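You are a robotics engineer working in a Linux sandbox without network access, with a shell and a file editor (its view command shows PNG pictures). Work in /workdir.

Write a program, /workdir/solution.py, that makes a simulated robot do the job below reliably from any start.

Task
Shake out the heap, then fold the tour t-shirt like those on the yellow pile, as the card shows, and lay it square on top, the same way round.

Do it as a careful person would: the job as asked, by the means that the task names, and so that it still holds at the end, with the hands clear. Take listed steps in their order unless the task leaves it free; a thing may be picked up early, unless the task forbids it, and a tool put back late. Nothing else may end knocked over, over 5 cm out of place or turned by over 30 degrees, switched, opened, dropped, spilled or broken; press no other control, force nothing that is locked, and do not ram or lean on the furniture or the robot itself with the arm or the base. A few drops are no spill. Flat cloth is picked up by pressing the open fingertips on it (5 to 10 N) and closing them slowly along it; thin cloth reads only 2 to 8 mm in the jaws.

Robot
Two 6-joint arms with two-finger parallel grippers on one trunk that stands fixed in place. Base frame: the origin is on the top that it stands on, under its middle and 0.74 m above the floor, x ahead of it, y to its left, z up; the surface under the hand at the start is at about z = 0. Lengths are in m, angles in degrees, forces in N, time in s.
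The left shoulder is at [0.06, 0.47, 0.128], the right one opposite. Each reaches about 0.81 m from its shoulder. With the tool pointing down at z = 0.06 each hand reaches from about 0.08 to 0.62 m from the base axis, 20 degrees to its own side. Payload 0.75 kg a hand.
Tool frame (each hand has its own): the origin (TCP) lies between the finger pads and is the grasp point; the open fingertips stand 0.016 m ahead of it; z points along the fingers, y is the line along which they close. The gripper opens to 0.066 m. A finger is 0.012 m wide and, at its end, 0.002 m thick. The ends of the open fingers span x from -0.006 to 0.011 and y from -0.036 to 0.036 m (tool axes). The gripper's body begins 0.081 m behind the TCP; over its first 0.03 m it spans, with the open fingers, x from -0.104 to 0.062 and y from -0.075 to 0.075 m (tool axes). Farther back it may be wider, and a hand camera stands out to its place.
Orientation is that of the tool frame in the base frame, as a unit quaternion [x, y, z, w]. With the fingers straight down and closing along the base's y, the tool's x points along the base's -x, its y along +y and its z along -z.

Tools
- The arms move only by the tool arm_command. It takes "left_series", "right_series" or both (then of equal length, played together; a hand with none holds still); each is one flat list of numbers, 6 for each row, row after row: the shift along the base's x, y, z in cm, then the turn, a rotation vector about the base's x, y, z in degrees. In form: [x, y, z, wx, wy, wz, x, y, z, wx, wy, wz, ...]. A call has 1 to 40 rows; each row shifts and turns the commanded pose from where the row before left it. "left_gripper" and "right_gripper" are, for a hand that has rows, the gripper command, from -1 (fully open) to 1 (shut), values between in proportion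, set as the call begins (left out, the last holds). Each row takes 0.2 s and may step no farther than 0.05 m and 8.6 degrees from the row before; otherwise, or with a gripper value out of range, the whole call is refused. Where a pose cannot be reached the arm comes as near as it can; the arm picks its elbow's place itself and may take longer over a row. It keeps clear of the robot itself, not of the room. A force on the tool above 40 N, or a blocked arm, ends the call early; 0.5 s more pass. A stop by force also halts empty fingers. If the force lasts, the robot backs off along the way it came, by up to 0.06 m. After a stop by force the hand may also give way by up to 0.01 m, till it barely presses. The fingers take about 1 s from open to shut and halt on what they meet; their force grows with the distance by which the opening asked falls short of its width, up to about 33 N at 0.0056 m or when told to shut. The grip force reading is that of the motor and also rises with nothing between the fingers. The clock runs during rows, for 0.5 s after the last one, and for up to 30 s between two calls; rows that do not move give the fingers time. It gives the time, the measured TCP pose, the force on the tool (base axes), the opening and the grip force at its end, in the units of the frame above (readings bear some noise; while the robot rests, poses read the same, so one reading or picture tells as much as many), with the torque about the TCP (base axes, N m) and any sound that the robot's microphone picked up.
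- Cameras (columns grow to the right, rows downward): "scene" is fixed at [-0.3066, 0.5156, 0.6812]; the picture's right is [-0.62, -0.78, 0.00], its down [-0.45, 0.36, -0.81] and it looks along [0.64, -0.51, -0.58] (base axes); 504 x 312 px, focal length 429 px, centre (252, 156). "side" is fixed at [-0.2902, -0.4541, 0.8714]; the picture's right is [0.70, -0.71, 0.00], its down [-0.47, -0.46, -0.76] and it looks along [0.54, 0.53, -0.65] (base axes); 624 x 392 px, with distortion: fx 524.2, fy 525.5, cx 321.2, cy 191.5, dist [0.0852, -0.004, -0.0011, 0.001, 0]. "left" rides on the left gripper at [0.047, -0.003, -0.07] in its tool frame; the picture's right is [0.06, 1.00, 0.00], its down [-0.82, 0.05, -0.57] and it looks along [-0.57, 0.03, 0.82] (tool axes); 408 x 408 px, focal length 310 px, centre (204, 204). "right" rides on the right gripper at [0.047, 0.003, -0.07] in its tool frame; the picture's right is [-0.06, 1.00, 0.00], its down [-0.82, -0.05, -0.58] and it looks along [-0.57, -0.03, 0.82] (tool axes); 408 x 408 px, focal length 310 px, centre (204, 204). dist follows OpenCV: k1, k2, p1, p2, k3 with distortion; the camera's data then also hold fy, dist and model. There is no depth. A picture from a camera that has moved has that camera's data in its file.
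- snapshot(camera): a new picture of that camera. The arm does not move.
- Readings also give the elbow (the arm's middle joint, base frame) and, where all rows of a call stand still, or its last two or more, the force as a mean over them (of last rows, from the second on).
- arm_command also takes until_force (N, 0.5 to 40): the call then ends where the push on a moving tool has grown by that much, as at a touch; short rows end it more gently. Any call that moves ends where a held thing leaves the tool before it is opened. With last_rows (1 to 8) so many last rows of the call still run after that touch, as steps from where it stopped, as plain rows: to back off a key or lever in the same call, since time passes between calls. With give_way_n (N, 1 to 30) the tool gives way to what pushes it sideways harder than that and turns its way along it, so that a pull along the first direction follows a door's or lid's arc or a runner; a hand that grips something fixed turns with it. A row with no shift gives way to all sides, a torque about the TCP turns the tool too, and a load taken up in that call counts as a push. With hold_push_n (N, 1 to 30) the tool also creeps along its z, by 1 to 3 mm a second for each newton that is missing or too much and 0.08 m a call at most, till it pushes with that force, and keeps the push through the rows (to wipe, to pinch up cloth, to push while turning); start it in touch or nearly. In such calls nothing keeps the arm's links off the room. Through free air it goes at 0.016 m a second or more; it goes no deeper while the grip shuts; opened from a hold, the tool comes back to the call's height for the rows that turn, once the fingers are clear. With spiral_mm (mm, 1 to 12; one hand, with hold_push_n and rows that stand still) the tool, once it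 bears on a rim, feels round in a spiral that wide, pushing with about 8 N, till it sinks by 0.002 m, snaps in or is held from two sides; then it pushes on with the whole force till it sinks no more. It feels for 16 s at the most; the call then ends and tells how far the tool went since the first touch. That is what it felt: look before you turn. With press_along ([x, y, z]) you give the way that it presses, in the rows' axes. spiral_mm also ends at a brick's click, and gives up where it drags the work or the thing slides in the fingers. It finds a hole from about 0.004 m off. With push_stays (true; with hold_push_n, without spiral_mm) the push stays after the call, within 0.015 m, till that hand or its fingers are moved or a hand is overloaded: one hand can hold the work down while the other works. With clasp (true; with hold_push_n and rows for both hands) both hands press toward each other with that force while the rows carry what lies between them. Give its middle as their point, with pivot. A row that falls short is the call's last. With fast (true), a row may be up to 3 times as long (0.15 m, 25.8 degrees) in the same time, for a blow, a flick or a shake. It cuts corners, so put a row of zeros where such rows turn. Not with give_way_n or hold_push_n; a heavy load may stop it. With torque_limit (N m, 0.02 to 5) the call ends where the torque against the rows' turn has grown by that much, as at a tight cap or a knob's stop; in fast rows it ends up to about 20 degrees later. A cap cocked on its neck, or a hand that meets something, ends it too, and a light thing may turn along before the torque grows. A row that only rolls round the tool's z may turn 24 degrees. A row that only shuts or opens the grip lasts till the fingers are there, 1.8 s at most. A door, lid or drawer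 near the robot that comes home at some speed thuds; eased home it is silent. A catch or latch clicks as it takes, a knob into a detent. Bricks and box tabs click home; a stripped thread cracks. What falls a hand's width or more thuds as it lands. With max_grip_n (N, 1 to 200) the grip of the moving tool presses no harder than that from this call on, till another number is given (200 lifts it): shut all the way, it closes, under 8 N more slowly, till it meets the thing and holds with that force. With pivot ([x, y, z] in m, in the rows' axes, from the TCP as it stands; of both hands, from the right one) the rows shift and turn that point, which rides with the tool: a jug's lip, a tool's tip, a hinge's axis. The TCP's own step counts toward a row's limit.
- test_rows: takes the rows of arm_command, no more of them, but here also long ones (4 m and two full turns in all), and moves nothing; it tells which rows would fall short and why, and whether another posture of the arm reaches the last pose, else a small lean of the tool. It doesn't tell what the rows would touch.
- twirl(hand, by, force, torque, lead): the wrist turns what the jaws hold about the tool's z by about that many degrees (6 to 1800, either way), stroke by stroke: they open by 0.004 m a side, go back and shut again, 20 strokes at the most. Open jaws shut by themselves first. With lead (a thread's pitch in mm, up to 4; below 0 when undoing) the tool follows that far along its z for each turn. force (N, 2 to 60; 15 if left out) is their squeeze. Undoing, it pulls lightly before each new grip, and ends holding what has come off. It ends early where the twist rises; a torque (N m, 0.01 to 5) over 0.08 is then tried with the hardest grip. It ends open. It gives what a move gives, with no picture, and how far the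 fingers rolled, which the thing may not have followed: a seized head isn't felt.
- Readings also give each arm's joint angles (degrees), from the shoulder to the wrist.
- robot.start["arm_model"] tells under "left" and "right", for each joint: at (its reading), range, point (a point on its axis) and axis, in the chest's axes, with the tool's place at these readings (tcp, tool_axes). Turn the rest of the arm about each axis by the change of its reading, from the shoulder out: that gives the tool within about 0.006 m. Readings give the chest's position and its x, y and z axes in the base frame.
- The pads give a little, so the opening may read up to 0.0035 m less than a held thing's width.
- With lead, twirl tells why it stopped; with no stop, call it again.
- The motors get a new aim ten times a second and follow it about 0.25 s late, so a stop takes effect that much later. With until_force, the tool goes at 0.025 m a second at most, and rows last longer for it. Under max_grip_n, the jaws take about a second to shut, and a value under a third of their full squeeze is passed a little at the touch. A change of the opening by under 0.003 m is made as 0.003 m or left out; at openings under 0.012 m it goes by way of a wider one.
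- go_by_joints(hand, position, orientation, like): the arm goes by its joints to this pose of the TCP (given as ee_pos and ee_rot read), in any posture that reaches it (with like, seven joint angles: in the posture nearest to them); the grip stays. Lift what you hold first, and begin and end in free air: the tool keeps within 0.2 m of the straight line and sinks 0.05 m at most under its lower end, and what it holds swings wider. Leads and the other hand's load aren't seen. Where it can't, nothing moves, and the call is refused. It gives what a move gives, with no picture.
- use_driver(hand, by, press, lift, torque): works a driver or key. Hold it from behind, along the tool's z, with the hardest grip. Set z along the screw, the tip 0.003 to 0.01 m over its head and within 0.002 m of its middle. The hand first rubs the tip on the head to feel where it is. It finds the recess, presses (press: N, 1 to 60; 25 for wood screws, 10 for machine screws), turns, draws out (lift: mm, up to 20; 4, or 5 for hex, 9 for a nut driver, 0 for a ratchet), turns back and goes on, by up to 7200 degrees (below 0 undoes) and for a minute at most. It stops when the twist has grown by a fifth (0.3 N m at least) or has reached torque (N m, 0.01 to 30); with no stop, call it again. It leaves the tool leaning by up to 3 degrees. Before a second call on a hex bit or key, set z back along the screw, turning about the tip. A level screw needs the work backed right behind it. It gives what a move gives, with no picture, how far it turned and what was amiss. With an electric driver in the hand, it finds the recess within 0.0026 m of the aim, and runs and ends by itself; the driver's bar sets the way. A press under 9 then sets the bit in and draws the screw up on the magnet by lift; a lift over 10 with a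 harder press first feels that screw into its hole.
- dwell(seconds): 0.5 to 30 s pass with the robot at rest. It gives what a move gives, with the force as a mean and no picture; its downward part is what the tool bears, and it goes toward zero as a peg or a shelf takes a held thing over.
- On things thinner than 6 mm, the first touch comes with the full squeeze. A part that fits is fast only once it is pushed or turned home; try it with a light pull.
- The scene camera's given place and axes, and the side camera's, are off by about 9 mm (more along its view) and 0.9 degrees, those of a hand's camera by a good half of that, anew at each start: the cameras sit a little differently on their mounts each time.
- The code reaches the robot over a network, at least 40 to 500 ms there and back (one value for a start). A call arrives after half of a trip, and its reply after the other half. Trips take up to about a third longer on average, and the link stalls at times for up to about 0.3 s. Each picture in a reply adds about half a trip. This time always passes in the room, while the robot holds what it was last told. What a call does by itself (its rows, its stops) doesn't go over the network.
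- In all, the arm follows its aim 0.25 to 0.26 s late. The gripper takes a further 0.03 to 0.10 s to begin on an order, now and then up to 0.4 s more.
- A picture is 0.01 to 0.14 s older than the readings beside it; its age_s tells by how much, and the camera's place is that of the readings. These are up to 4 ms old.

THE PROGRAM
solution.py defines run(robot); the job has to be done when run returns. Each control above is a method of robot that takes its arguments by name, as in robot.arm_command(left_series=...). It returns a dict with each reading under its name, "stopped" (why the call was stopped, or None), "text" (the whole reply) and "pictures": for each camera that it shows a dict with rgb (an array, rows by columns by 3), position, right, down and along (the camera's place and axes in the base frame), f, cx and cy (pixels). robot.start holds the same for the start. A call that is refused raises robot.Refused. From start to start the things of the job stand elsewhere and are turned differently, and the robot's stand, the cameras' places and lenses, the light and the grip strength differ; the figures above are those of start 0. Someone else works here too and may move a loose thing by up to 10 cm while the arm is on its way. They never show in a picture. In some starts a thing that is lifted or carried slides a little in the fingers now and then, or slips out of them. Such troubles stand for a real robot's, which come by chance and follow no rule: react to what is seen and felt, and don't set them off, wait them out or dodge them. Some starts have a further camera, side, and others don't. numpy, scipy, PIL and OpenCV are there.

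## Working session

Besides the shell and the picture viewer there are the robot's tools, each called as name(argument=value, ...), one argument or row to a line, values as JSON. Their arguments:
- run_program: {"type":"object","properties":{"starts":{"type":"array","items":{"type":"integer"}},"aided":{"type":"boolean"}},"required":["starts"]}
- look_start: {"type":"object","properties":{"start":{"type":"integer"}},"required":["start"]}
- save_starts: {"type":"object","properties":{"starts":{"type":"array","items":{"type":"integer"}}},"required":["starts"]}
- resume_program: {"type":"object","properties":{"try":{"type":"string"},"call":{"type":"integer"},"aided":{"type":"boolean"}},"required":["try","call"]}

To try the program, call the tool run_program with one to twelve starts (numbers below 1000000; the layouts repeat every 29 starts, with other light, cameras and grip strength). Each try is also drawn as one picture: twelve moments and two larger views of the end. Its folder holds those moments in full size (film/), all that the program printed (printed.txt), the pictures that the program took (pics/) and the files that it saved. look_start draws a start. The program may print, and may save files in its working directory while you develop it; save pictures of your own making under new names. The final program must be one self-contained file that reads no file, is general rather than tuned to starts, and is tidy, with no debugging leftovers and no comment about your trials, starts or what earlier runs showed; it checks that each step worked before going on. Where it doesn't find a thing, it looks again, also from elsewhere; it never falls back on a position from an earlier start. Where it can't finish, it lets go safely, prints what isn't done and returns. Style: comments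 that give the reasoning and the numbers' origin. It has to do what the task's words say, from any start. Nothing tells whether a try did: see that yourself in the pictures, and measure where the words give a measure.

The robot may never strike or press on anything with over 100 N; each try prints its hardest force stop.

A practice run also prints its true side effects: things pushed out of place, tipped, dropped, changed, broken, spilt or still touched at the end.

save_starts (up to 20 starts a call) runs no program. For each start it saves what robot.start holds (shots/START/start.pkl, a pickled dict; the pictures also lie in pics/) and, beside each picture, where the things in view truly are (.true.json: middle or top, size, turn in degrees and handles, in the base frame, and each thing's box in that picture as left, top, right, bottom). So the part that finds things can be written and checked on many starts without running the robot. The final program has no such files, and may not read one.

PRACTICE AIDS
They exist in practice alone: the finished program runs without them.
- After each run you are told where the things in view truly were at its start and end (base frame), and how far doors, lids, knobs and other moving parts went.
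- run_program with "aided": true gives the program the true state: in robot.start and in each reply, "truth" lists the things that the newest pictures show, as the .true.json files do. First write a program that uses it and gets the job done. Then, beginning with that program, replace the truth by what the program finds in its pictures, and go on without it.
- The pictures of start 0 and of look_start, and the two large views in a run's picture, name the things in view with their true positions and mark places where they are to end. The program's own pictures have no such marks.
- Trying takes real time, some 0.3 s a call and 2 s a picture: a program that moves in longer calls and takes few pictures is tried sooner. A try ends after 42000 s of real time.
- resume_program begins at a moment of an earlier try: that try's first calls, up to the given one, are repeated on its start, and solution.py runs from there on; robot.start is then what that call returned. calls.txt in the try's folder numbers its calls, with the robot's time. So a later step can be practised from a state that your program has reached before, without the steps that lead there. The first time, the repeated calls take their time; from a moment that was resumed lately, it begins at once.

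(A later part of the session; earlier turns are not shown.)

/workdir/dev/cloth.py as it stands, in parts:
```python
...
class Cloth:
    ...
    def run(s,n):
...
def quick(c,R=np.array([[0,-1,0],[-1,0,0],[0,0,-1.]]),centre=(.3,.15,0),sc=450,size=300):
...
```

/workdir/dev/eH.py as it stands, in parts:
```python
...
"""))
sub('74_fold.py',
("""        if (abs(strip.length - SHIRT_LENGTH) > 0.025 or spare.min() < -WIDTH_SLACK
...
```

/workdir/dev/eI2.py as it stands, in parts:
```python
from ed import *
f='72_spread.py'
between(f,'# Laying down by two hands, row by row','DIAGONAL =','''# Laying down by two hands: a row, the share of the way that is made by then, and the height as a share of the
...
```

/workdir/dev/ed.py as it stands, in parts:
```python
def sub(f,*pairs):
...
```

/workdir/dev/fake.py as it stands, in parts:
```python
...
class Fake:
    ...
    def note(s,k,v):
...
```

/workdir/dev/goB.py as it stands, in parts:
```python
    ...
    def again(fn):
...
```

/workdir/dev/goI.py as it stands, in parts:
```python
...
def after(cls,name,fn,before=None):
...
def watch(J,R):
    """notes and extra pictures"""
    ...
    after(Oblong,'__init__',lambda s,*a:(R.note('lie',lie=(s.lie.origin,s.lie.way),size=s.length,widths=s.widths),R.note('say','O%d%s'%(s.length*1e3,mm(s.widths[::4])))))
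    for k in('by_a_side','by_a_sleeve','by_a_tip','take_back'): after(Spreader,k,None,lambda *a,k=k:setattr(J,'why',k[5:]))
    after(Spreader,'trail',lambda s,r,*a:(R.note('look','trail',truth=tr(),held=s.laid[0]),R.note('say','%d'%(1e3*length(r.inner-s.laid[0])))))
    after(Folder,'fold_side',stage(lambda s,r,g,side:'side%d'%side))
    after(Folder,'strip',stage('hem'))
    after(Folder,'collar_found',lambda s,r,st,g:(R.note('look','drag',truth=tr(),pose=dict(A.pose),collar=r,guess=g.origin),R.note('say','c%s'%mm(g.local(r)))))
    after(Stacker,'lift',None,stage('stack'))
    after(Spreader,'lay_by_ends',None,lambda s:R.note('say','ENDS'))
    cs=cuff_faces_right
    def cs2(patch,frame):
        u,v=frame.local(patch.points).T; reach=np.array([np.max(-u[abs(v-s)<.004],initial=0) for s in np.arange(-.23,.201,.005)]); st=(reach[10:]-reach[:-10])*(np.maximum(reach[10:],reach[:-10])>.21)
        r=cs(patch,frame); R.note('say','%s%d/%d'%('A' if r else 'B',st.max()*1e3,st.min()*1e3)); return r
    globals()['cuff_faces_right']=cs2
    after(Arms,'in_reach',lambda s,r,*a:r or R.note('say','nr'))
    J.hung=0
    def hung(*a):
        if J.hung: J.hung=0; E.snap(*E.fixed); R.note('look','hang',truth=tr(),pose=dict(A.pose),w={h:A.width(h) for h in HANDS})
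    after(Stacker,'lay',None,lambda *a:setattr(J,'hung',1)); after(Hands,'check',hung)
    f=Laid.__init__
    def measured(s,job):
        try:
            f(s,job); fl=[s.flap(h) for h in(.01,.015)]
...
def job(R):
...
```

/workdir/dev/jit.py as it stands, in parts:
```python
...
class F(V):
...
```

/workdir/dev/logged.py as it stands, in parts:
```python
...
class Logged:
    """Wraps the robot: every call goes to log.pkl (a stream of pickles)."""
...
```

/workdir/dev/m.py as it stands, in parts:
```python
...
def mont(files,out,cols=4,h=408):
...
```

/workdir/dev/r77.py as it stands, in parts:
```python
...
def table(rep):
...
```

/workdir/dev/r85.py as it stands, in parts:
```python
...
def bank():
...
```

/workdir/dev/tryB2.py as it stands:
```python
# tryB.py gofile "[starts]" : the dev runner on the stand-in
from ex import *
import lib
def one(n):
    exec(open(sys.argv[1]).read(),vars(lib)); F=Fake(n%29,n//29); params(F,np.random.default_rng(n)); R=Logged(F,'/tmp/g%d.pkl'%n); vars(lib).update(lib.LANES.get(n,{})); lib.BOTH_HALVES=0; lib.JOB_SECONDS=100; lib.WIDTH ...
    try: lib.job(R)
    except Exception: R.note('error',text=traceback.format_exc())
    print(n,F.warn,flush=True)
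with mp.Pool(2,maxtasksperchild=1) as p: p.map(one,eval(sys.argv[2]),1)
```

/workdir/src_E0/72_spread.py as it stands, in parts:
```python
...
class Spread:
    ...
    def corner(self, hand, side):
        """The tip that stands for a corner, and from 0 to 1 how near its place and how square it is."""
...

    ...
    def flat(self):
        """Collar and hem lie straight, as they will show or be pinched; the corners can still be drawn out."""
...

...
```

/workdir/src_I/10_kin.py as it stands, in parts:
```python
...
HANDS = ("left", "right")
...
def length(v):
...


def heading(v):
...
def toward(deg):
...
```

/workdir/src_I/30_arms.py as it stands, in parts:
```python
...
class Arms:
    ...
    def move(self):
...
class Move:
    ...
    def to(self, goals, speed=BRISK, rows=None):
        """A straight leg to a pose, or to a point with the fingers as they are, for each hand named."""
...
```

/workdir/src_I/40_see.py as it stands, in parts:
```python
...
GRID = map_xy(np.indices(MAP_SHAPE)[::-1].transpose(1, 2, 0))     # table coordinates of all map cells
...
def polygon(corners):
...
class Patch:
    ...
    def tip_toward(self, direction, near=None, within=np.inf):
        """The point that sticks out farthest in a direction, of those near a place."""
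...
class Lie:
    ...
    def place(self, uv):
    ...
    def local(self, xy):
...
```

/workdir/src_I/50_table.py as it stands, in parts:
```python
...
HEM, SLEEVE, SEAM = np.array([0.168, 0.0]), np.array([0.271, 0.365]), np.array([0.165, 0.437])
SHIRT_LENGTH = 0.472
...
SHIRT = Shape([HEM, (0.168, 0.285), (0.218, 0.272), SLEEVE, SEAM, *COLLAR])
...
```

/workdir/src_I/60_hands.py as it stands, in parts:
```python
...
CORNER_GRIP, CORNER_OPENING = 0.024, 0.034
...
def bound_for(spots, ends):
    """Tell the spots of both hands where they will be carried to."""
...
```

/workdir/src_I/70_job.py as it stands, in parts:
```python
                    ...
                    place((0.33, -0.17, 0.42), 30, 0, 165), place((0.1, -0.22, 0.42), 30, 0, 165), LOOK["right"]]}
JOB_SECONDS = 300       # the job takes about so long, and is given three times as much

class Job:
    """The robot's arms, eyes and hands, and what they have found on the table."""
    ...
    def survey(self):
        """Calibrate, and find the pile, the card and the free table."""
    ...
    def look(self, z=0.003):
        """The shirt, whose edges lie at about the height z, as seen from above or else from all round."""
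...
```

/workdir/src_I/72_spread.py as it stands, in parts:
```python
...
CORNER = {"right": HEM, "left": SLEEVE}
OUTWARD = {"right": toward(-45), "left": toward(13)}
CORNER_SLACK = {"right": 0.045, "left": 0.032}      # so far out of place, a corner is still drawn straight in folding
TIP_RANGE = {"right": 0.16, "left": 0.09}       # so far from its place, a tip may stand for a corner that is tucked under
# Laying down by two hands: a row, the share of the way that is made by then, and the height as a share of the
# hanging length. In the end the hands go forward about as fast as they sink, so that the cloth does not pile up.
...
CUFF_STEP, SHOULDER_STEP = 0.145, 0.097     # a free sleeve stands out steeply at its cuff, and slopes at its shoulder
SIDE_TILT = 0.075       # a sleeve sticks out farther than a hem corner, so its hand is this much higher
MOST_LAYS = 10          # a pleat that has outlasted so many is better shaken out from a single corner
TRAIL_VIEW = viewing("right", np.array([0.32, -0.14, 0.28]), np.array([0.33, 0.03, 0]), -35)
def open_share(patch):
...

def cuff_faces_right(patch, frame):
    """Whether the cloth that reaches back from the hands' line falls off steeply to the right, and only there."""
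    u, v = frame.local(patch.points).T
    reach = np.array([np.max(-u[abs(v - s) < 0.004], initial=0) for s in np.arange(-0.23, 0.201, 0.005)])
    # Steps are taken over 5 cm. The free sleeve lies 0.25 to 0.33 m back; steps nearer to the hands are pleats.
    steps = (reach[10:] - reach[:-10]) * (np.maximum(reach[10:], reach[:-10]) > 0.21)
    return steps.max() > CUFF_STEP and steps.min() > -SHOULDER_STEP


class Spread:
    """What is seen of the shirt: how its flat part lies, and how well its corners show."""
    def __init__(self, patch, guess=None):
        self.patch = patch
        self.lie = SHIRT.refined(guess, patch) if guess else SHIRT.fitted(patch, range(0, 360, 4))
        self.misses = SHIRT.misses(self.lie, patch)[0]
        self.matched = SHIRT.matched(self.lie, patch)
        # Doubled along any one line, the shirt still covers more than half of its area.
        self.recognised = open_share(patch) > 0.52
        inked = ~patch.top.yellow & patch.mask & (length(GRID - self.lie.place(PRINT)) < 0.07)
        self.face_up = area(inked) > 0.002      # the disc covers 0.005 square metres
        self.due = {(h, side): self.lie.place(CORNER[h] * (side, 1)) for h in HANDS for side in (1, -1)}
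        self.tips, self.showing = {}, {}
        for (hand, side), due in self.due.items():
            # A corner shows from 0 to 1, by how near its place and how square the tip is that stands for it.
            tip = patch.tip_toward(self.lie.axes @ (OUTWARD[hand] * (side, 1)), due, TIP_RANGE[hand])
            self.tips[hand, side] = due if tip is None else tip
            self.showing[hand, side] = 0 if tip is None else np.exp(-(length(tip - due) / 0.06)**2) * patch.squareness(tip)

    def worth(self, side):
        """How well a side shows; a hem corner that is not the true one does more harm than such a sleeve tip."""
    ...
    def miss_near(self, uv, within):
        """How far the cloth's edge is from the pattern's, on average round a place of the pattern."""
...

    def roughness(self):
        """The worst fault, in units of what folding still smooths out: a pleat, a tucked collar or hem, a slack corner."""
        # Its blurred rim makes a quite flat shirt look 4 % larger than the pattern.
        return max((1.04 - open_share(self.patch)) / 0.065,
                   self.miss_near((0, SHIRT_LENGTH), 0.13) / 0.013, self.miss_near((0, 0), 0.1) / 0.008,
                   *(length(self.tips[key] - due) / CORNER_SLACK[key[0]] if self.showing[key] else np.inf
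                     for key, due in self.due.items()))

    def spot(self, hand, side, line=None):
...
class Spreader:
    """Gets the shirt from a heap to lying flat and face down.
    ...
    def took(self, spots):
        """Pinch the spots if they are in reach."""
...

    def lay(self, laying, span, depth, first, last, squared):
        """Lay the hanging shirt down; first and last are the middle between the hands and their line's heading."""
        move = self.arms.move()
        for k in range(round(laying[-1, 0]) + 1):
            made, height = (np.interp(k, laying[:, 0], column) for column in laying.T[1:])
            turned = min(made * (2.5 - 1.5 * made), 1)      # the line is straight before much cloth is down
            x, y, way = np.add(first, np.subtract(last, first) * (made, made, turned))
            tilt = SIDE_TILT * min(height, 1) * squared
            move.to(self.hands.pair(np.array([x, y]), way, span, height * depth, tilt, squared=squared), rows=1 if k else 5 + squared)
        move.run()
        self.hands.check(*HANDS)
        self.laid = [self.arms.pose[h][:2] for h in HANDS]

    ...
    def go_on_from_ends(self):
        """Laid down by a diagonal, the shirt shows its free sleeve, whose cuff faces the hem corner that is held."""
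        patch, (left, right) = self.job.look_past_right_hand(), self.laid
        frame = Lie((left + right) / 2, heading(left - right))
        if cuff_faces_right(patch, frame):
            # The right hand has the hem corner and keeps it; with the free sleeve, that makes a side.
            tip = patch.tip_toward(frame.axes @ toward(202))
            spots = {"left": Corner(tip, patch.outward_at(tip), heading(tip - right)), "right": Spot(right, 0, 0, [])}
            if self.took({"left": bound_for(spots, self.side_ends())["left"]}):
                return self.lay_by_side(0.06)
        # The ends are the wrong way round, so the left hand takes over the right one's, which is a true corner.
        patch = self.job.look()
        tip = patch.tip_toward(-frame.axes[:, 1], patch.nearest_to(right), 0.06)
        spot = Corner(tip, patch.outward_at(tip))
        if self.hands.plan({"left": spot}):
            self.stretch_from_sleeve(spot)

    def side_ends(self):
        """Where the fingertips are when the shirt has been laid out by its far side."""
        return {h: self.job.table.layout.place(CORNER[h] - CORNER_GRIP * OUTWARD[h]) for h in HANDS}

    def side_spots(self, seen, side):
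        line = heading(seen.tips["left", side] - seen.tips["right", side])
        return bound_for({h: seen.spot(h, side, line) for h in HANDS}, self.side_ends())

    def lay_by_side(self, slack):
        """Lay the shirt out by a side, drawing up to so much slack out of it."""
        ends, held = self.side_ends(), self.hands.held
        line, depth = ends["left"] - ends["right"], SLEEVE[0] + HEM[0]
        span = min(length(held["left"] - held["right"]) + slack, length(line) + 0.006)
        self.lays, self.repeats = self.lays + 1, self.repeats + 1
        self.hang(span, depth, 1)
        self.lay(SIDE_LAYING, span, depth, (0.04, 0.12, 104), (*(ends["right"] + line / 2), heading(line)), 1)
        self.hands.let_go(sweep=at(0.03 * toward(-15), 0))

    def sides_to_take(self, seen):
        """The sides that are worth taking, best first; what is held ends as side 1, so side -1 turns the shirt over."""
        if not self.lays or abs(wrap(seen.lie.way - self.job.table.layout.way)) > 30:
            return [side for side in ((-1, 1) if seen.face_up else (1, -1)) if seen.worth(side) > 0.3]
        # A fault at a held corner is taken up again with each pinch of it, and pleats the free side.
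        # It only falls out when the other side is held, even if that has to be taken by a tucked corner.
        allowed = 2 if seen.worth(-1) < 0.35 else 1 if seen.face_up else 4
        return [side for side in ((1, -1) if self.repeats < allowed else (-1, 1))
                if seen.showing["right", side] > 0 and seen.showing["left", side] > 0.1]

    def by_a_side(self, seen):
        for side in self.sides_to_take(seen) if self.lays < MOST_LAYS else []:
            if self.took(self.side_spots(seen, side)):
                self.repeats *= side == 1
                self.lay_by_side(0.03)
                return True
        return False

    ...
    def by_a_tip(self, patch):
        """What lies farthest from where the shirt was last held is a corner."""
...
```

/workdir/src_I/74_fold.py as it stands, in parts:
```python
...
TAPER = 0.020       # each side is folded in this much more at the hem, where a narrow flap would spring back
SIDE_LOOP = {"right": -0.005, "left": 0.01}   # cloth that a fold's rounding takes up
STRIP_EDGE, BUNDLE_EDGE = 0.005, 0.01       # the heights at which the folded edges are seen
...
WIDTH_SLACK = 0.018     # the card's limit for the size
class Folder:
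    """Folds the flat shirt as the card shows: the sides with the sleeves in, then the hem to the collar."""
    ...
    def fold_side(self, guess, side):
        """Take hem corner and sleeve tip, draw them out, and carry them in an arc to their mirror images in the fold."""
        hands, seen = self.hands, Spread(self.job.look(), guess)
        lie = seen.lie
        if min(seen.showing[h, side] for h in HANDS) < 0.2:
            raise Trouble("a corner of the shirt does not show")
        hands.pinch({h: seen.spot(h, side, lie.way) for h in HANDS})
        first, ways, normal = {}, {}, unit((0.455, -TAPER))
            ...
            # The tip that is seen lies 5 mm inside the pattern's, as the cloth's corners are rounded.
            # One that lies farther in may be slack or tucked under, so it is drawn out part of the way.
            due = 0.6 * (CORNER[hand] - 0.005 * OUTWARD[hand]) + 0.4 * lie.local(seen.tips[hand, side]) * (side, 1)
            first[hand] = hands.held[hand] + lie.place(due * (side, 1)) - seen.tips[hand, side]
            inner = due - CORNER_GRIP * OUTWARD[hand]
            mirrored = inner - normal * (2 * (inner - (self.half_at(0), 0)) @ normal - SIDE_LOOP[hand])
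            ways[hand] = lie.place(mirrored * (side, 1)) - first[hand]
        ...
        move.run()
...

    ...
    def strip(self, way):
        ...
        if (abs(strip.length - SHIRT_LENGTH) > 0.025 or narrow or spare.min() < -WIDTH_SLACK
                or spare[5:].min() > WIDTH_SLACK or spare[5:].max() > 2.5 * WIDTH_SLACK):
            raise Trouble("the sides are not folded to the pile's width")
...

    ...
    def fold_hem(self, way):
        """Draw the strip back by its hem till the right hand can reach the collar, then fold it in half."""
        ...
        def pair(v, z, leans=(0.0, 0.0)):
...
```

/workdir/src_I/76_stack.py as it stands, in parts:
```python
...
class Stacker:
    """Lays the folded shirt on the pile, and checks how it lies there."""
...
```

```bash
cd /workdir/dev; cat ed.py; cat > r86.py <<'E'
from r85 import *
R={a:[] for a in(13,22,30,38)}
for d,pa,S in bank():
    lie=S.lie; C=np.array(d['tr']['own_corners'])[2:,:2]
    for side in(1,-1):
        due=S.due['left',side]; true=C[length(C-due).argmin()]
        for a in R:
            t=pa.tip_toward(lie.axes@(toward(a)*(side,1)),due,.1)
            if t is not None: R[a].append(np.r_[length(true-due),(lie.local(t)-lie.local(true))*(side,1),lie.local(t)*(side,1)-SLEEVE]*1e3)
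for a,x in R.items():
    x=np.array(x); g=x[:,0]<25; m=(x[:,0]>=25)&(x[:,0]<90)
    print(a,'intact n%d'%g.sum(),'to true',x[g,1:3].mean(0).round(),x[g,1:3].std(0).round(),'p95 %.0f'%np.percentile(length(x[g,1:3]),95),'| part n%d v vs pattern'%m.sum(),np.percentile(x[m,4],[5,25,50,75,95]).round(),'u',np.percentile(x[m,3],[5,50]).round(),'| deep v',np.percentile(x[x[:,0]>=90,4],[5,50,95]).round())
E
python3 r86.py
```

```text
def sub(f,*pairs):
    p='/workdir/src/'+f; s=open(p).read()
    for a,b in pairs:
        assert s.count(a)==1,(f,a,s.count(a)); s=s.replace(a,b)
    open(p,'w').write(s)
def between(f,a,b,new):
    p='/workdir/src/'+f; s=open(p).read(); i=s.index(a); j=s.index(b,i) if b else len(s); open(p,'w').write(s[:i]+new+s[j:])
13 intact n272 to true [ 6. -5.] [7. 6.] p95 18 | part n70 v vs pattern [-35. -21. -14.   3.  26.] u [-49. -16.] | deep v [18. 33. 44.]
22 intact n272 to true [ 6. -4.] [7. 6.] p95 17 | part n70 v vs pattern [-34. -19. -11.  11.  28.] u [-52. -16.] | deep v [23. 40. 45.]
30 intact n272 to true [ 5. -2.] [7. 6.] p95 17 | part n70 v vs pattern [-28. -14.   3.  18.  29.] u [-54. -22.] | deep v [32. 42. 50.]
38 intact n272 to true [3. 1.] [7. 7.] p95 18 | part n70 v vs pattern [-19.  -4.  10.  23.  37.] u [-68. -27.] | deep v [33. 44. 52.]
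```

```bash
cd /workdir/dev; cat > eJ.py <<'E'
from ed import *
sub('72_spread.py',
('''CORNER_SLACK = {"right": 0.045, "left": 0.032}      # so far out of place, a corner is still drawn straight in folding
TIP_RANGE = {"right": 0.16, "left": 0.09}       # so far from its place, a tip may stand for a corner that is tucked under
''','''# So far out of place, a hem corner is still drawn straight in folding, and a sleeve still stands out enough to be held.
CORNER_SLACK = {"right": 0.045, "left": 0.08}
TIP_RANGE = {"right": 0.16, "left": 0.1}        # so far from its place, a tip may stand for a corner that is tucked under
TIP_WAY = {"right": toward(-45), "left": toward(30)}    # of a sleeve that is doubled back, the shoulder's end is sought
SLEEVE_ROOT = 0.19      # farther from the middle than this, there is only sleeve
'''),
('''def cuff_faces_right(patch, frame):
    """Whether the cloth that reaches back from the hands' line falls off steeply to the right, and only there."""
''','''def steps_behind(patch, frame):
    """By how much the cloth that reaches back from the hands' line rises toward the left, place by place."""
'''),
('''    steps = (reach[10:] - reach[:-10]) * (np.maximum(reach[10:], reach[:-10]) > 0.21)
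    return steps.max() > CUFF_STEP and steps.min() > -SHOULDER_STEP
''','''    return (reach[10:] - reach[:-10]) * (np.maximum(reach[10:], reach[:-10]) > 0.21)
'''),
('(OUTWARD[hand] * (side, 1)), due','(TIP_WAY[hand] * (side, 1)), due'),
('''    def roughness(self):
        """The worst fault, in units of what folding still smooths out: a pleat, a tucked collar or hem, a slack corner."""
        # Its blurred rim makes a quite flat shirt look 4 % larger than the pattern.
        return max((1.04 - open_share(self.patch)) / 0.065,
                   self.miss_near((0, SHIRT_LENGTH), 0.13) / 0.013, self.miss_near((0, 0), 0.1) / 0.008,
                   *(length(self.tips[key] - due) / CORNER_SLACK[key[0]] if self.showing[key] else np.inf
                     for key, due in self.due.items()))
''','''    def tip_in_pattern(self, hand, side):
        """Where a tip lies in the pattern's axes, mirrored onto side 1."""
        return self.lie.local(self.tips[hand, side]) * (side, 1)

    def slackness(self, side):
        """How far the worse corner of a side is out of place, in units of what it may be."""
        return max(length(self.tip_in_pattern(h, side) - CORNER[h]) / CORNER_SLACK[h] if self.showing[h, side] else np.inf
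                   for h in HANDS)

    def body_share(self):
        """How much of the pattern is covered, the sleeves left aside."""
        covered, whole = (np.sum(abs(self.lie.local(points)[:, 0]) < SLEEVE_ROOT)
                          for points in (self.patch.points, GRID[polygon(self.lie.place(SHIRT.corners))]))
        return covered / whole

    def roughness(self):
        """The worst fault, in units of what folding still smooths out: a pleat, a tucked collar or hem, a slack corner.

        The tip of one sleeve may be doubled back, as it ends inside the fold anyway.
        """
        # Its blurred rim makes a quite flat shirt look some 4 % larger than the pattern.
        return max((1.035 - self.body_share()) / 0.06, (1.04 - open_share(self.patch)) / 0.09,
                   self.miss_near((0, SHIRT_LENGTH), 0.13) / 0.013, self.miss_near((0, 0), 0.1) / 0.008,
                   self.slackness(1), self.slackness(-1))
'''),
('''    def lay(self, laying, span, depth, first, last, squared):
''','''    def lay(self, laying, span, depth, first, last, squared, tilt=0.0):
'''),
('''            tilt = SIDE_TILT * min(height, 1) * squared
            move.to(self.hands.pair(np.array([x, y]), way, span, height * depth, tilt, squared=squared), rows=1 if k else 5 + squared)
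''','''            poses = self.hands.pair(np.array([x, y]), way, span, height * depth, tilt * min(height, 1), squared=squared)
            move.to(poses, rows=1 if k else 5 + squared)
'''),
('''        if cuff_faces_right(patch, frame):
''','''        steps = steps_behind(patch, frame)
        cuff_right, cuff_left = steps.max() > CUFF_STEP, steps.min() < -SHOULDER_STEP
        if cuff_right and not cuff_left:
'''),
('''            if self.took({"left": bound_for(spots, self.side_ends())["left"]}):
                return self.lay_by_side(0.06)
        # The ends are the wrong way round, so the left hand takes over the right one's, which is a true corner.
        patch = self.job.look()
''','''            if self.took({"left": bound_for(spots, self.side_ends(SLEEVE))["left"]}):
                return self.lay_by_side(SLEEVE, 0.06)
        patch = self.job.look()
        if steps.any() and not cuff_left:
            # These were not the ends of a diagonal, and going on from either would only lead to the other again.
            return self.by_a_tip(patch)
        # The ends are the wrong way round, so the left hand takes over the right one's, which is a sleeve.
'''),
('''    def side_ends(self):
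        """Where the fingertips are when the shirt has been laid out by its far side."""
        return {h: self.job.table.layout.place(CORNER[h] - CORNER_GRIP * OUTWARD[h]) for h in HANDS}

    def side_spots(self, seen, side):
        line = heading(seen.tips["left", side] - seen.tips["right", side])
        return bound_for({h: seen.spot(h, side, line) for h in HANDS}, self.side_ends())

    def lay_by_side(self, slack):
        """Lay the shirt out by a side, drawing up to so much slack out of it."""
        ends, held = self.side_ends(), self.hands.held
''','''    def side_ends(self, sleeve):
        """Where the fingertips are when the shirt has been laid out by its far hem corner and this point of its sleeve."""
        return {h: self.job.table.layout.place(uv - CORNER_GRIP * OUTWARD[h]) for h, uv in (("left", sleeve), ("right", HEM))}

    def lay_by_side(self, sleeve, slack):
        """Lay the shirt out by a side, drawing up to so much slack out of it."""
        ends, held = self.side_ends(sleeve), self.hands.held
'''),
('''(*(ends["right"] + line / 2), heading(line)), 1)
''','''(*(ends["right"] + line / 2), heading(line)), 1,
                 SIDE_TILT * (sleeve[0] - HEM[0]))
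'''),
('''SIDE_TILT = 0.075       # a sleeve sticks out farther than a hem corner, so its hand is this much higher
''','''SIDE_TILT = 0.73        # the hand on the sleeve is higher by this share of what the sleeve sticks out beyond the hem
'''),
('''            if self.took(self.side_spots(seen, side)):
                self.repeats *= side == 1
                self.lay_by_side(0.03)
''','''            # A sleeve whose tip is doubled back by over 4 cm is held nearer to the body, and the laying allows for that.
            tip = seen.tip_in_pattern("left", side)
            sleeve = tip if tip[0] < SLEEVE[0] - 0.04 else SLEEVE
            line = heading(seen.tips["left", side] - seen.tips["right", side])
            if self.took(bound_for({h: seen.spot(h, side, line) for h in HANDS}, self.side_ends(sleeve))):
                self.repeats *= side == 1
                self.lay_by_side(sleeve, 0.03)
'''),
)
sub('74_fold.py',
('''        if min(seen.showing[h, side] for h in HANDS) < 0.2:
''','''        if seen.slackness(side) > 1.6:
'''),
('''            # One that lies farther in may be slack or tucked under, so it is drawn out part of the way.
            due = 0.6 * (CORNER[hand] - 0.005 * OUTWARD[hand]) + 0.4 * lie.local(seen.tips[hand, side]) * (side, 1)
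''','''            # One that lies farther in may be slack or tucked under, so it is drawn out part of the way.
            tip = seen.tip_in_pattern(hand, side)
            slack = 0.6 * (CORNER[hand] - 0.005 * OUTWARD[hand] - tip)
            due = tip + slack * MOST_DRAW[hand] / max(length(slack), MOST_DRAW[hand])
'''),
('''SIDE_LOOP =''','''MOST_DRAW = {"right": 0.03, "left": 0.007}    # a short sleeve is doubled back, and drawing it out would drag the body
SIDE_LOOP ='''),
('spare[5:].min() > WIDTH_SLACK or','spare[5:].min() > WIDTH_SLACK + 0.005 or'),
)
E
python3 eJ.py; grep -n "side_spots\|cuff_faces_right\|side_ends\|lay_by_side" ../src/*.py; python3 - <<'E'
s=open('/workdir/dev/goI.py').read()
a=s.index("    cs=cuff_faces_right"); b=s.index("    after(Arms,'in_reach'")
s=s[:a]+"""    cs=steps_behind
    def cs2(patch,frame):
        st=cs(patch,frame); R.note('say','%d/%d'%(st.max()*1e3,st.min()*1e3)); return st
    globals()['steps_behind']=cs2
"""+s[b:]
open('/workdir/dev/goJ.py','w').write(s)
E
cat > r87.py <<'E'
from r85 import *
for d,pa,S in bank():
    r=S.roughness()
    if not S.face_up and (r<1.2 or d['rep']['rough']<1.2): print('%s %d t%3.0f open %.2f old %.2f new %.2f'%(d['r'],d['n'],d['t'],d['tr']['lies_open'],d['rep']['rough'],r),[(S.tip_in_pattern('left',s)*1e3-SLEEVE*1e3).round().tolist() for s in(-1,1)])
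E
python3 r87.py; sed -n '/^class Oblong/,$p' ../src/40_see.py | head -40
```

```text
../src/72_spread.py:223:            if self.took({"left": bound_for(spots, self.side_ends(SLEEVE))["left"]}):
../src/72_spread.py:224:                return self.lay_by_side(SLEEVE, 0.06)
../src/72_spread.py:235:    def side_ends(self, sleeve):
../src/72_spread.py:239:    def lay_by_side(self, sleeve, slack):
../src/72_spread.py:241:        ends, held = self.side_ends(sleeve), self.hands.held
../src/72_spread.py:266:            if self.took(bound_for({h: seen.spot(h, side, line) for h in HANDS}, self.side_ends(sleeve))):
../src/72_spread.py:268:                self.lay_by_side(sleeve, 0.03)
024 88 t381 open 0.93 old 1.76 new 0.77 [[-50.0, 35.0], [-3.0, 6.0]]
024 88 t403 open 0.93 old 1.17 new 1.16 [[2.0, 3.0], [5.0, 3.0]]
024 88 t566 open 0.94 old 2.09 new 0.92 [[-58.0, 45.0], [-0.0, -1.0]]
024 93 t133 open 0.91 old 2.42 new 1.03 [[-73.0, 37.0], [2.0, 3.0]]
024 93 t156 open 0.97 old 0.76 new 0.75 [[-8.0, 0.0], [4.0, 1.0]]
024 94 t371 open 0.92 old 1.30 new 1.12 [[-11.0, 6.0], [-15.0, -6.0]]
024 94 t393 open 0.96 old 0.59 new 0.43 [[-7.0, -2.0], [-6.0, 7.0]]
024 97 t148 open 0.95 old 0.66 new 0.81 [[2.0, 4.0], [-6.0, -4.0]]
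024 97 t371 open 0.95 old 0.83 new 0.89 [[-3.0, -1.0], [-6.0, 1.0]]
024 99 t197 open 0.96 old 0.50 new 0.68 [[5.0, 5.0], [0.0, -6.0]]
024 100 t360 open 0.91 old 1.12 new 1.38 [[3.0, -6.0], [-10.0, 9.0]]
024 100 t404 open 0.95 old 0.50 new 0.69 [[5.0, -4.0], [-5.0, 3.0]]
024 101 t173 open 0.93 old 1.18 new 1.18 [[-12.0, 8.0], [-7.0, 9.0]]
024 101 t646 open 0.92 old 1.26 new 0.98 [[-8.0, 5.0], [-15.0, -2.0]]
024 101 t669 open 0.97 old 0.45 new 0.44 [[-3.0, 5.0], [2.0, -3.0]]
024 101 t682 open 0.96 old 0.52 new 0.52 [[-0.0, 4.0], [1.0, -1.0]]
024 103 t270 open 0.97 old 0.58 new 0.58 [[-1.0, 2.0], [-5.0, -6.0]]
024 103 t284 open 0.98 old 0.62 new 0.62 [[-2.0, 2.0], [-4.0, -2.0]]
024 103 t298 open 0.98 old 0.64 new 0.64 [[-3.0, 3.0], [-2.0, -2.0]]
024 103 t316 open 0.99 old 0.69 new 0.70 [[-6.0, 6.0], [-2.0, -5.0]]
024 103 t340 open 0.98 old 0.70 new 0.62 [[1.0, 7.0], [3.0, -5.0]]
024 103 t354 open 0.98 old 0.77 new 0.77 [[-2.0, 8.0], [4.0, -4.0]]
024 103 t368 open 0.98 old 0.87 new 0.86 [[-1.0, 3.0], [7.0, -4.0]]
024 103 t386 open 0.98 old 0.82 new 0.82 [[-1.0, 2.0], [5.0, -1.0]]
024 103 t411 open 0.96 old 0.47 new 0.53 [[-3.0, 1.0], [5.0, 1.0]]
024 110 t185 open 0.95 old 0.64 new 0.71 [[3.0, -2.0], [-11.0, -12.0]]
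024 110 t462 open 0.89 old 2.16 new 1.13 [[-10.0, -5.0], [-64.0, 22.0]]
024 110 t529 open 0.93 old 1.36 new 0.68 [[-1.0, 4.0], [-41.0, 22.0]]
024 110 t552 open 0.96 old 0.95 new 0.47 [[-2.0, 11.0], [-23.0, 18.0]]
024 112 t382 open 0.94 old 0.81 new 0.80 [[-19.0, -10.0], [1.0, 1.0]]
024 115 t225 open 0.95 old 1.01 new 1.02 [[-5.0, -3.0], [-4.0, -3.0]]
026 152 t191 open 0.92 old 1.71 new 0.84 [[-63.0, 22.0], [-1.0, 3.0]]
026 152 t217 open 0.92 old 1.57 new 1.04 [[-52.0, 4.0], [-1.0, 3.0]]
026 152 t294 open 0.94 old 2.12 new 1.00 [[-72.0, 36.0], [4.0, 3.0]]
026 152 t323 open 0.97 old 0.99 new 0.48 [[-21.0, -15.0], [1.0, 4.0]]
026 155 t101 open 0.90 old 1.99 new 1.09 [[-73.0, 47.0], [-9.0, -9.0]]
026 155 t129 open 0.94 old 1.25 new 0.71 [[-53.0, 21.0], [-11.0, 2.0]]
026 155 t157 open 0.96 old 0.62 new 0.61 [[-6.0, -14.0], [-10.0, 4.0]]
026 155 t418 open 0.95 old 0.86 new 0.86 [[-7.0, -8.0], [-7.0, 4.0]]
026 158 t239 open 0.95 old 0.72 new 0.63 [[-8.0, -21.0], [-5.0, -10.0]]
026 160 t239 open 0.97 old 0.66 new 0.66 [[-5.0, 1.0], [-6.0, 11.0]]
026 161 t 92 open 0.93 old 1.11 new 0.96 [[-32.0, 14.0], [-4.0, -2.0]]
026 161 t116 open 0.90 old 2.73 new 1.14 [[-78.0, 46.0], [-5.0, -0.0]]
026 161 t140 open 0.96 old 0.83 new 0.79 [[-24.0, 5.0], [-2.0, -1.0]]
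026 161 t393 open 0.89 old 2.61 new 1.11 [[-77.0, 45.0], [-5.0, -2.0]]
026 161 t417 open 0.93 old 2.33 new 1.06 [[-71.0, 47.0], [1.0, -3.0]]
026 161 t442 open 0.95 old 2.10 new 0.88 [[-58.0, 40.0], [5.0, 6.0]]
026 162 t121 open 0.95 old 1.07 new 0.65 [[-38.0, 6.0], [-2.0, 9.0]]
026 162 t146 open 0.98 old 0.54 new 0.55 [[-4.0, -9.0], [4.0, 2.0]]
026 164 t169 open 0.95 old 0.71 new 0.63 [[-6.0, -8.0], [-10.0, -7.0]]
026 165 t196 open 0.90 old 1.61 new 1.12 [[-52.0, 28.0], [-20.0, 6.0]]
026 165 t220 open 0.92 old 1.99 new 0.81 [[-55.0, 34.0], [-16.0, 7.0]]
026 165 t290 open 0.92 old 2.13 new 0.80 [[-55.0, 32.0], [-15.0, 3.0]]
026 165 t336 open 0.93 old 1.98 new 0.82 [[-57.0, 33.0], [-16.0, 4.0]]
026 169 t138 open 0.92 old 1.19 new 1.23 [[-10.0, -23.0], [-6.0, -6.0]]
026 169 t162 open 0.91 old 1.63 new 1.06 [[-45.0, 27.0], [-5.0, 3.0]]
026 169 t186 open 0.96 old 0.60 new 0.74 [[0.0, -5.0], [-3.0, 3.0]]
026 169 t425 open 0.96 old 0.55 new 0.72 [[6.0, 4.0], [-1.0, -5.0]]
026 170 t308 open 0.97 old 0.84 new 0.50 [[-25.0, -2.0], [2.0, 0.0]]
026 171 t394 open 0.92 old 1.20 new 1.14 [[-9.0, -17.0], [-8.0, -31.0]]
026 171 t422 open 0.92 old 2.20 new 1.06 [[-73.0, 44.0], [-7.0, -7.0]]
026 171 t446 open 0.94 old 2.22 new 1.17 [[-83.0, 44.0], [-13.0, 7.0]]
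026 171 t469 open 0.96 old 1.93 new 0.71 [[-53.0, 22.0], [-6.0, 0.0]]
class Oblong:
    """A folded shirt seen from above, measured along its own middle line; its origin is its lower end."""

    def __init__(self, patch, way):
        self.patch, self.lie = patch, Lie(patch.centre, way)
        for _ in range(3):
            u, v = self.lie.local(patch.points).T
            low, high = np.percentile(v, (0.3, 99.7))
            self.length = high - low + CELL
            # The ends are left out: the corners of hem and shoulders are rounded or slant.
            self.stations = np.linspace(0.1, 0.9, 9) * (self.length - 0.04) + 0.02
            sides = np.array([np.percentile(u[abs(v - low - s) < 0.008], (0, 100)) for s in self.stations])
            slope, middle = np.polyfit(self.stations, sides.mean(axis=1), 1)
            self.lie = Lie(self.lie.place((middle, low - CELL / 2)), self.lie.way - np.degrees(np.arctan(slope)))
        self.widths = sides[:, 1] - sides[:, 0] + CELL

    def ends_at(self, across):
        """Where the cloth begins and ends along a line that lies so far from the middle line."""
        u, v = self.lie.local(self.patch.points).T
        near = abs(u - across)
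        return np.percentile(v[near < near.min() + 0.008], (0, 100)) + (-CELL / 2, CELL / 2)
```

```bash
cd /workdir/dev; python3 - <<'E'
from ed import *
sub('72_spread.py',('"left": 0.08}','"left": 0.085}'),
('''        return [side for side in ((1, -1) if self.repeats < allowed else (-1, 1))
                if seen.showing["right", side] > 0 and seen.showing["left", side] > 0.1]
''','''        return [side for side in ((1, -1) if self.repeats < allowed else (-1, 1)) if seen.worth(side) > 0]
'''))
E
grep -n "def flat" -A12 cloth.py; cat > tJ.py <<'E'
# fold and stack from a tucked sleeve on the stand-in
from ex import *
import lib
from cloth import quick
def one(a):
    n,side,d=a
    exec(open('goJ.py').read(),vars(lib)); F=Fake(n%29,n//29); R=Logged(F,'/tmp/t%d.pkl'%n); lib.BOTH_HALVES=0; lib.WIDTH_SLACK=.06; lib.SIZE_SLACK=.06; ims=[]
    try:
        J=Job(R); lib.watch(J,R); S,K=Spreader(J),Stacker(J); J.survey(); lay=J.table.layout; c=F.c; c.flat(lay.origin,lay.way,-1); c.run(20)
        x=c.x; uv=lay.local(x[:,:2].astype(float)); u=uv[:,0]*side; f=.271-d; out=u>f; z=x[:,2].copy(); z0=z.min(); z1=z.max()
        uv[out,0]=side*(2*f-u[out]); near=(~out)&(u>2*f-.30)&(uv[:,1]>.24); z[out]=z1+z0-z[out]; z[near]+=.008; x[:,:2]=lay.place(uv); x[:,2]=z; c.run(100)
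        pic=lambda:ims.append(quick(c,centre=(.28,.12,0),sc=500,size=330)); pic(); S.laid=[0]; S.lays=3
        seen=Spread(J.look()); print(n,'rough %.2f'%seen.roughness(),seen.tip_in_pattern('left',side))
        Fo=Folder(J); near=Fo.fold_side(seen.lie,-1); s2=Spread(J.look(),near); pic(); w=Fo.fold_side(s2.lie,1).way; J.look(); pic(); w=Fo.fold_hem(w); J.look(); pic()
    except Exception: R.note('error',text=traceback.format_exc())
    print(n,F.warn,flush=True); return ims
with mp.Pool(2,maxtasksperchild=1) as p: I=p.map(one,[(0,-1,.06),(7,1,.05),(13,-1,.0),(20,-1,.05)],1)
mont([i for r in I for i in (r+[r[0]*0]*4)[:4]],'/workdir/view/a.jpg',4,330)
E
time timeout 400 python3 tJ.py; python3 rl.py t "[0,7,13,20]"
```

```text
162:    def flat(s,hem=(.28,-.03),phi=90,up=1):
163-        a=np.array([np.cos(np.radians(phi)),np.sin(np.radians(phi))]); r=np.array([a[1],-a[0]])*up
164-        s.x[:,:2]=hem+s.uv[:,:1]*r+s.uv[:,1:]*a; s.x[:,2]=s.h*(1.1+.55*s.face*up); s.V.np[:]=0
165-    def pins(s,tri,w,now,to,n):
166-        k=len(tri); s.NC.np[1]=k
167-        if k: s.PI.np[:k,:3]=s.T[tri]*3; s.PF.np[:k,:3]=w; s.PF.np[:k,3:6]=now; s.PF.np[:k,6:9]=(to-now)/(n*s.SUB)
168-    def run(s,n):
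169-        for _ in range(n): s.block()
170-    def cast(s,a,b):
171-        """triangles that the segment a-b crosses: index, weights, share of the way"""
172-        t=s.x[s.T].astype(float); d=b-a; e1,e2=t[:,1]-t[:,0],t[:,2]-t[:,0]; p=np.cross(d,e2); det=(e1*p).sum(1)+1e-18; r=a-t[:,0]
173-        u=(r*p).sum(1)/det; q=np.cross(r,e1); v=q@d/det; k=(e2*q).sum(1)/det; ok=np.nonzero((u>=0)&(v>=0)&(u+v<=1)&(k>=0)&(k<=1))[0]
174-        return ok,np.c_[1-u-v,u,v][ok],k[ok]
7 rough 0.79 [0.219 0.396]
7 {}
0 rough 0.85 [0.211 0.405]
0 {}
13 rough 0.76 [0.26895311 0.36374315]
13 {}
20 rough 0.79 [0.21894776 0.39359037]
20 {}
== 0 wall 0 min sim 66: cal(999,0.00) L[ 0.98] m1.58r0.9 m1.58r0.9 22:P[l2.0 r2.0] L[side- 0.70] m0.99 m0.99 37:P[l2.0 r2.0] L[side1 0.38] O460[134, 142, 154] 53:P[l2.0 r2.0] c[18, -33] L[hem 0.21]
== 7 wall 0 min sim 65: cal(999,0.00) L[ 0.98] m1.61r0.8 m1.61r0.8 23:P[l2.0 r2.0] L[side- 0.69] m0.87 m0.87 37:P[l2.0 r2.0] L[side1 0.38] O460[134, 144, 158] 53:P[l2.0 r2.0] c[9, -22] L[hem 0.21]
== 13 wall 0 min sim 65: cal(999,0.00) L[ 1.01] m1.74r0.8 m1.74r0.8 22:P[l2.0 r2.0] L[side- 0.70] m1.00 m1.00 37:P[l2.0 r2.0] L[side1 0.39] O460[141, 149, 157] 53:P[l2.0 r2.0] c[10, -27] L[hem 0.22]
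== 20 wall 0 min sim 64: cal(999,0.00) L[ 0.98] m1.61r0.8 m1.61r0.8 23:P[l2.0 r2.0] L[side- 0.69] m0.99 m0.99 37:P[l2.0 r2.0] L[side1 0.38] O460[132, 142, 156] 52:P[l2.0 r2.0] c[7, -21] L[hem 0.20]
real	0m29.229s
user	0m56.307s
sys	0m0.836s
```

View /workdir/view/a.jpg

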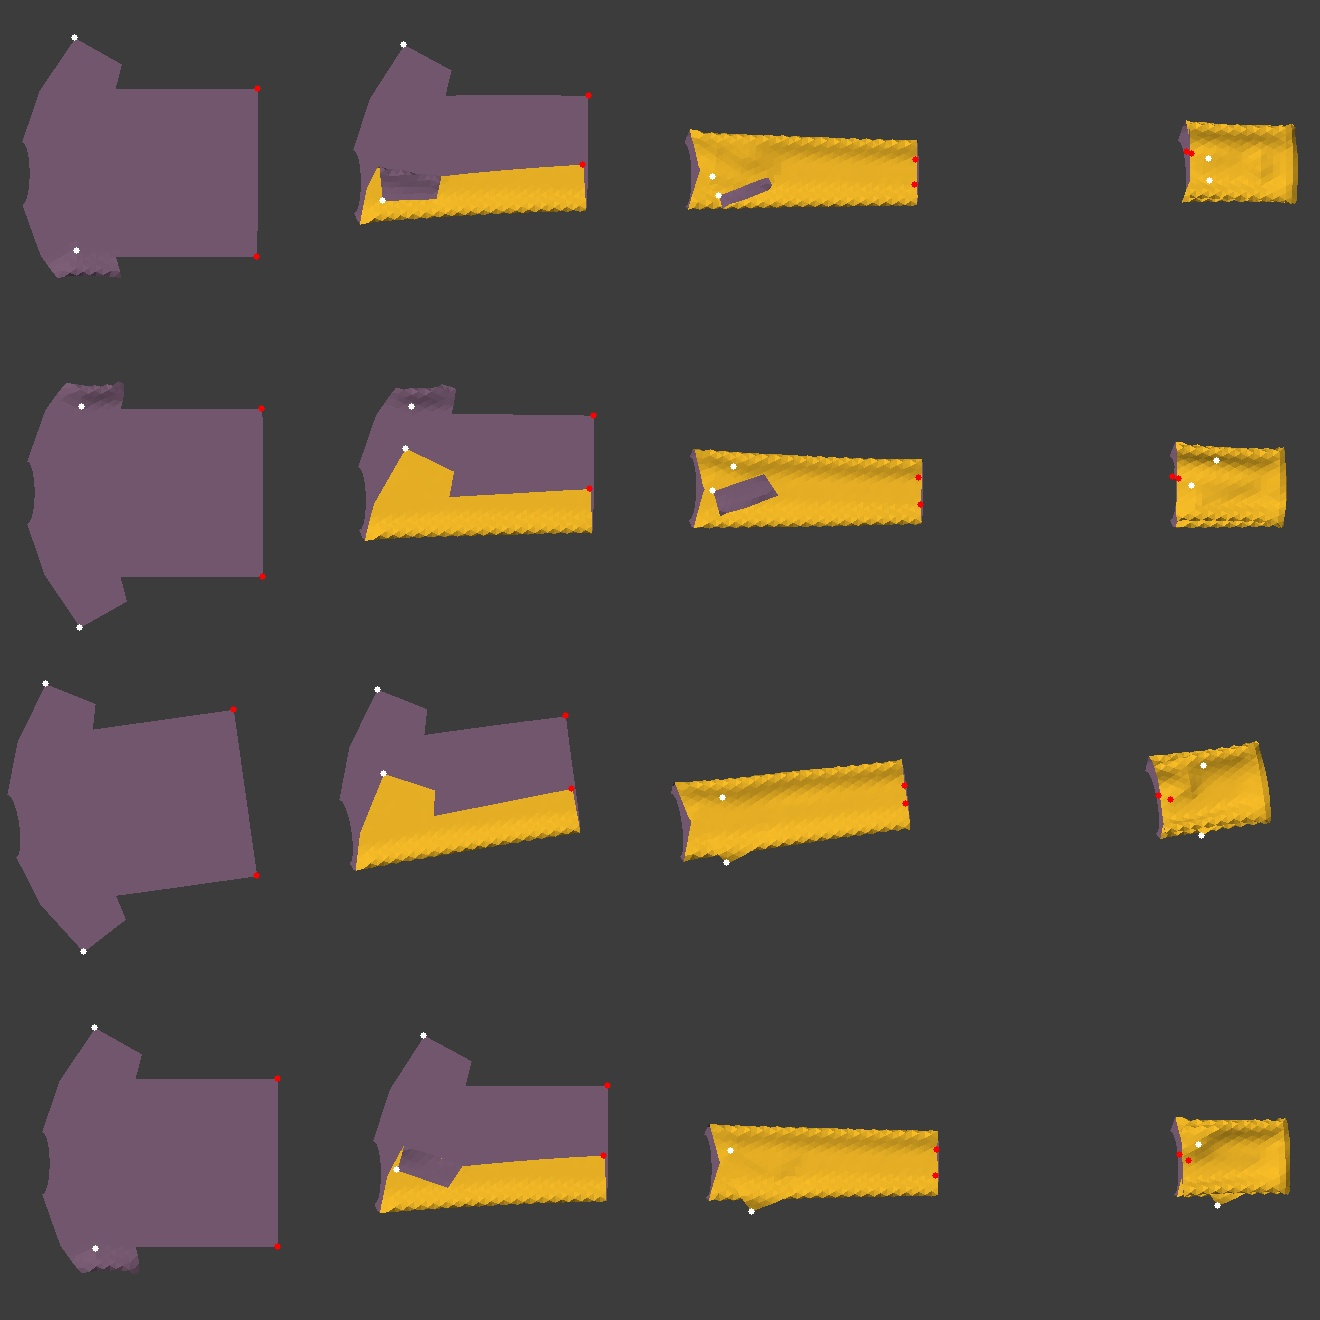

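```bash
cd /workdir/dev; sed -i 's/^JOB_SECONDS = 300 /JOB_SECONDS = 260 /' ../src/70_job.py; sed -i 's/lib.JOB_SECONDS=100/lib.JOB_SECONDS=110/' tryB2.py; time timeout 500 python3 tryB2.py goJ.py "[0,5,9,14]" 2>&1 | tail; python3 rl.py g "[0,5,9,14]" | sed -e 's/P\[l[0-9.]* r[0-9.]*\]/PP/g' | cut -c1-1000
```

```text
5 {'overstretch': (0.055, 283.3)}
0 {'overstretch': (0.001, 270.3)}
9 {'overstretch': (0.021, 154.3)}
14 {'overstretch': (0.004, 155.9)}
== 0 wall 2 min sim 346: cal(999,0.00) L[ 0.22] m0.19 22:P[l2.0] 229 37:P[l2.0] 445 51:P[l2.0] 473 66:P[l2.0] 449 78:P[r2.0] ENDS L[keep 0.42] 0/0 L[ 0.42] 100:P[l2.0] 459 114:P[l2.0] 465 129:P[l2.0] 482 141:P[r2.0] ENDS L[keep 0.57] 41/-91 L[ 0.57] tip 164:P[l2.0] 468 179:P[l2.0] 507 191:P[r2.0] ENDS L[keep 0.55] 84/-112 L[ 0.55] 214:P[l2.0] 495 227:P[r2.0] ENDS L[keep 0.49] 152/-51 245:P[l2.0] L[ 0.93] m0.83^r2.1 side 266:PP L[ 0.92] m0.71^r2.3 side 288:PP L[ 0.91] m0.84r2.1 side 309:PP L[ 0.83] m0.70 side 331:PP L[ 0.79] m0.71^ END the time that was set for the job is up
== 5 wall 2 min sim 334: cal(999,0.00) L[ 0.17] m0.20 22:P[l2.0] 334 37:P[l2.0] 527 50:P[r2.0] ENDS L[keep 0.63] 206/-62 67:P[l2.0] L[ 0.97] m1.49r0.9 m1.49r0.9 89:PP L[side- 0.69] m0.98 m0.98 102:PP L[side1 0.39] O461[141, 146, 152] 118:PP c[20, -16] L[hem 0.21] O236[160, 161, 154] pile1 142:PP off[3, 5] th26 out[-1, -6, -6, 28] fl[0, 0] L[laid 0.23] top44 DONE pile0 back 167:P[l2.0] 148 183:P[l2.0] 234 198:P[l2.0] 475 213:P[l2.0] 513 225:P[r2.0] ENDS L[keep 0.56] 131/-75 L[ 0.56] tip 248:P[l2.0] 507 261:P[r2.0] ENDS L[keep 0.48] 158/-37 279:P[l2.0] L[ 0.81] m0.37 side 299:PP L[ 0.93] m1.22r1.5 side 320:PP L[ 0.92] m0.91r1.9 END the time that was set for the job is up
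== 9 wall 2 min sim 345: cal(999,0.00) L[ 0.17] m0.20 22:P[l2.0] 292 37:P[l2.0] 526 50:P[r2.0] ENDS L[keep 0.65] 209/-47 67:P[l2.0] L[ 0.95] m1.12^r1.6 side 88:PP L[ 0.94] m0.89r1.9 side 110:PP L[ 0.93] m1.02r1.9 side 130:PP L[ 0.94] m1.11^r1.8 side 151:PP L[ 0.95] m0.88r2.0 side 172:PP L[ 0.96] m0.89r1.8 side 194:PP L[ 0.96] m0.89r1.9 side 215:PP L[ 0.96] m0.90r1.8 side 236:PP L[ 0.96] m1.21^r1.4 side 257:PP L[ 0.96] m0.90r1.7 sleeve 278:P[l2.0] 510 291:P[r2.0] ENDS L[keep 0.60] 206/-47 309:P[l2.0] L[ 0.96] m1.24^r1.3 side 330:PP L[ 0.96] m0.99r1.4 END the time that was set for the job is up
== 14 wall 2 min sim 336: cal(999,0.00) L[ 0.17] m0.23 22:P[l2.0] 302 37:P[l2.0] 477 52:P[l2.0] 456 66:P[l2.0] 467 79:P[r2.0] ENDS L[keep 0.54] 41/-55 L[ 0.53] tip 101:P[l2.0] 521 114:P[r2.0] ENDS L[keep 0.56] 186/-21 132:P[l2.0] L[ 0.88] m0.75 side 153:PP L[ 0.87] m0.66 side 174:PP L[ 0.75] m0.37^ side 195:PP L[ 0.83] m0.88^ side 216:PP L[ 0.85] m0.67 side 237:PP L[ 0.88] m0.69 side 259:PP L[ 0.81] m0.85^ side 279:PP L[ 0.87] m0.67 side 300:PP L[ 0.86] m0.65 side 322:PP L[ 0.78] m0.44^ END the time that was set for the job is up
real	3m45.633s
user	7m21.293s
sys	0m1.054s
```

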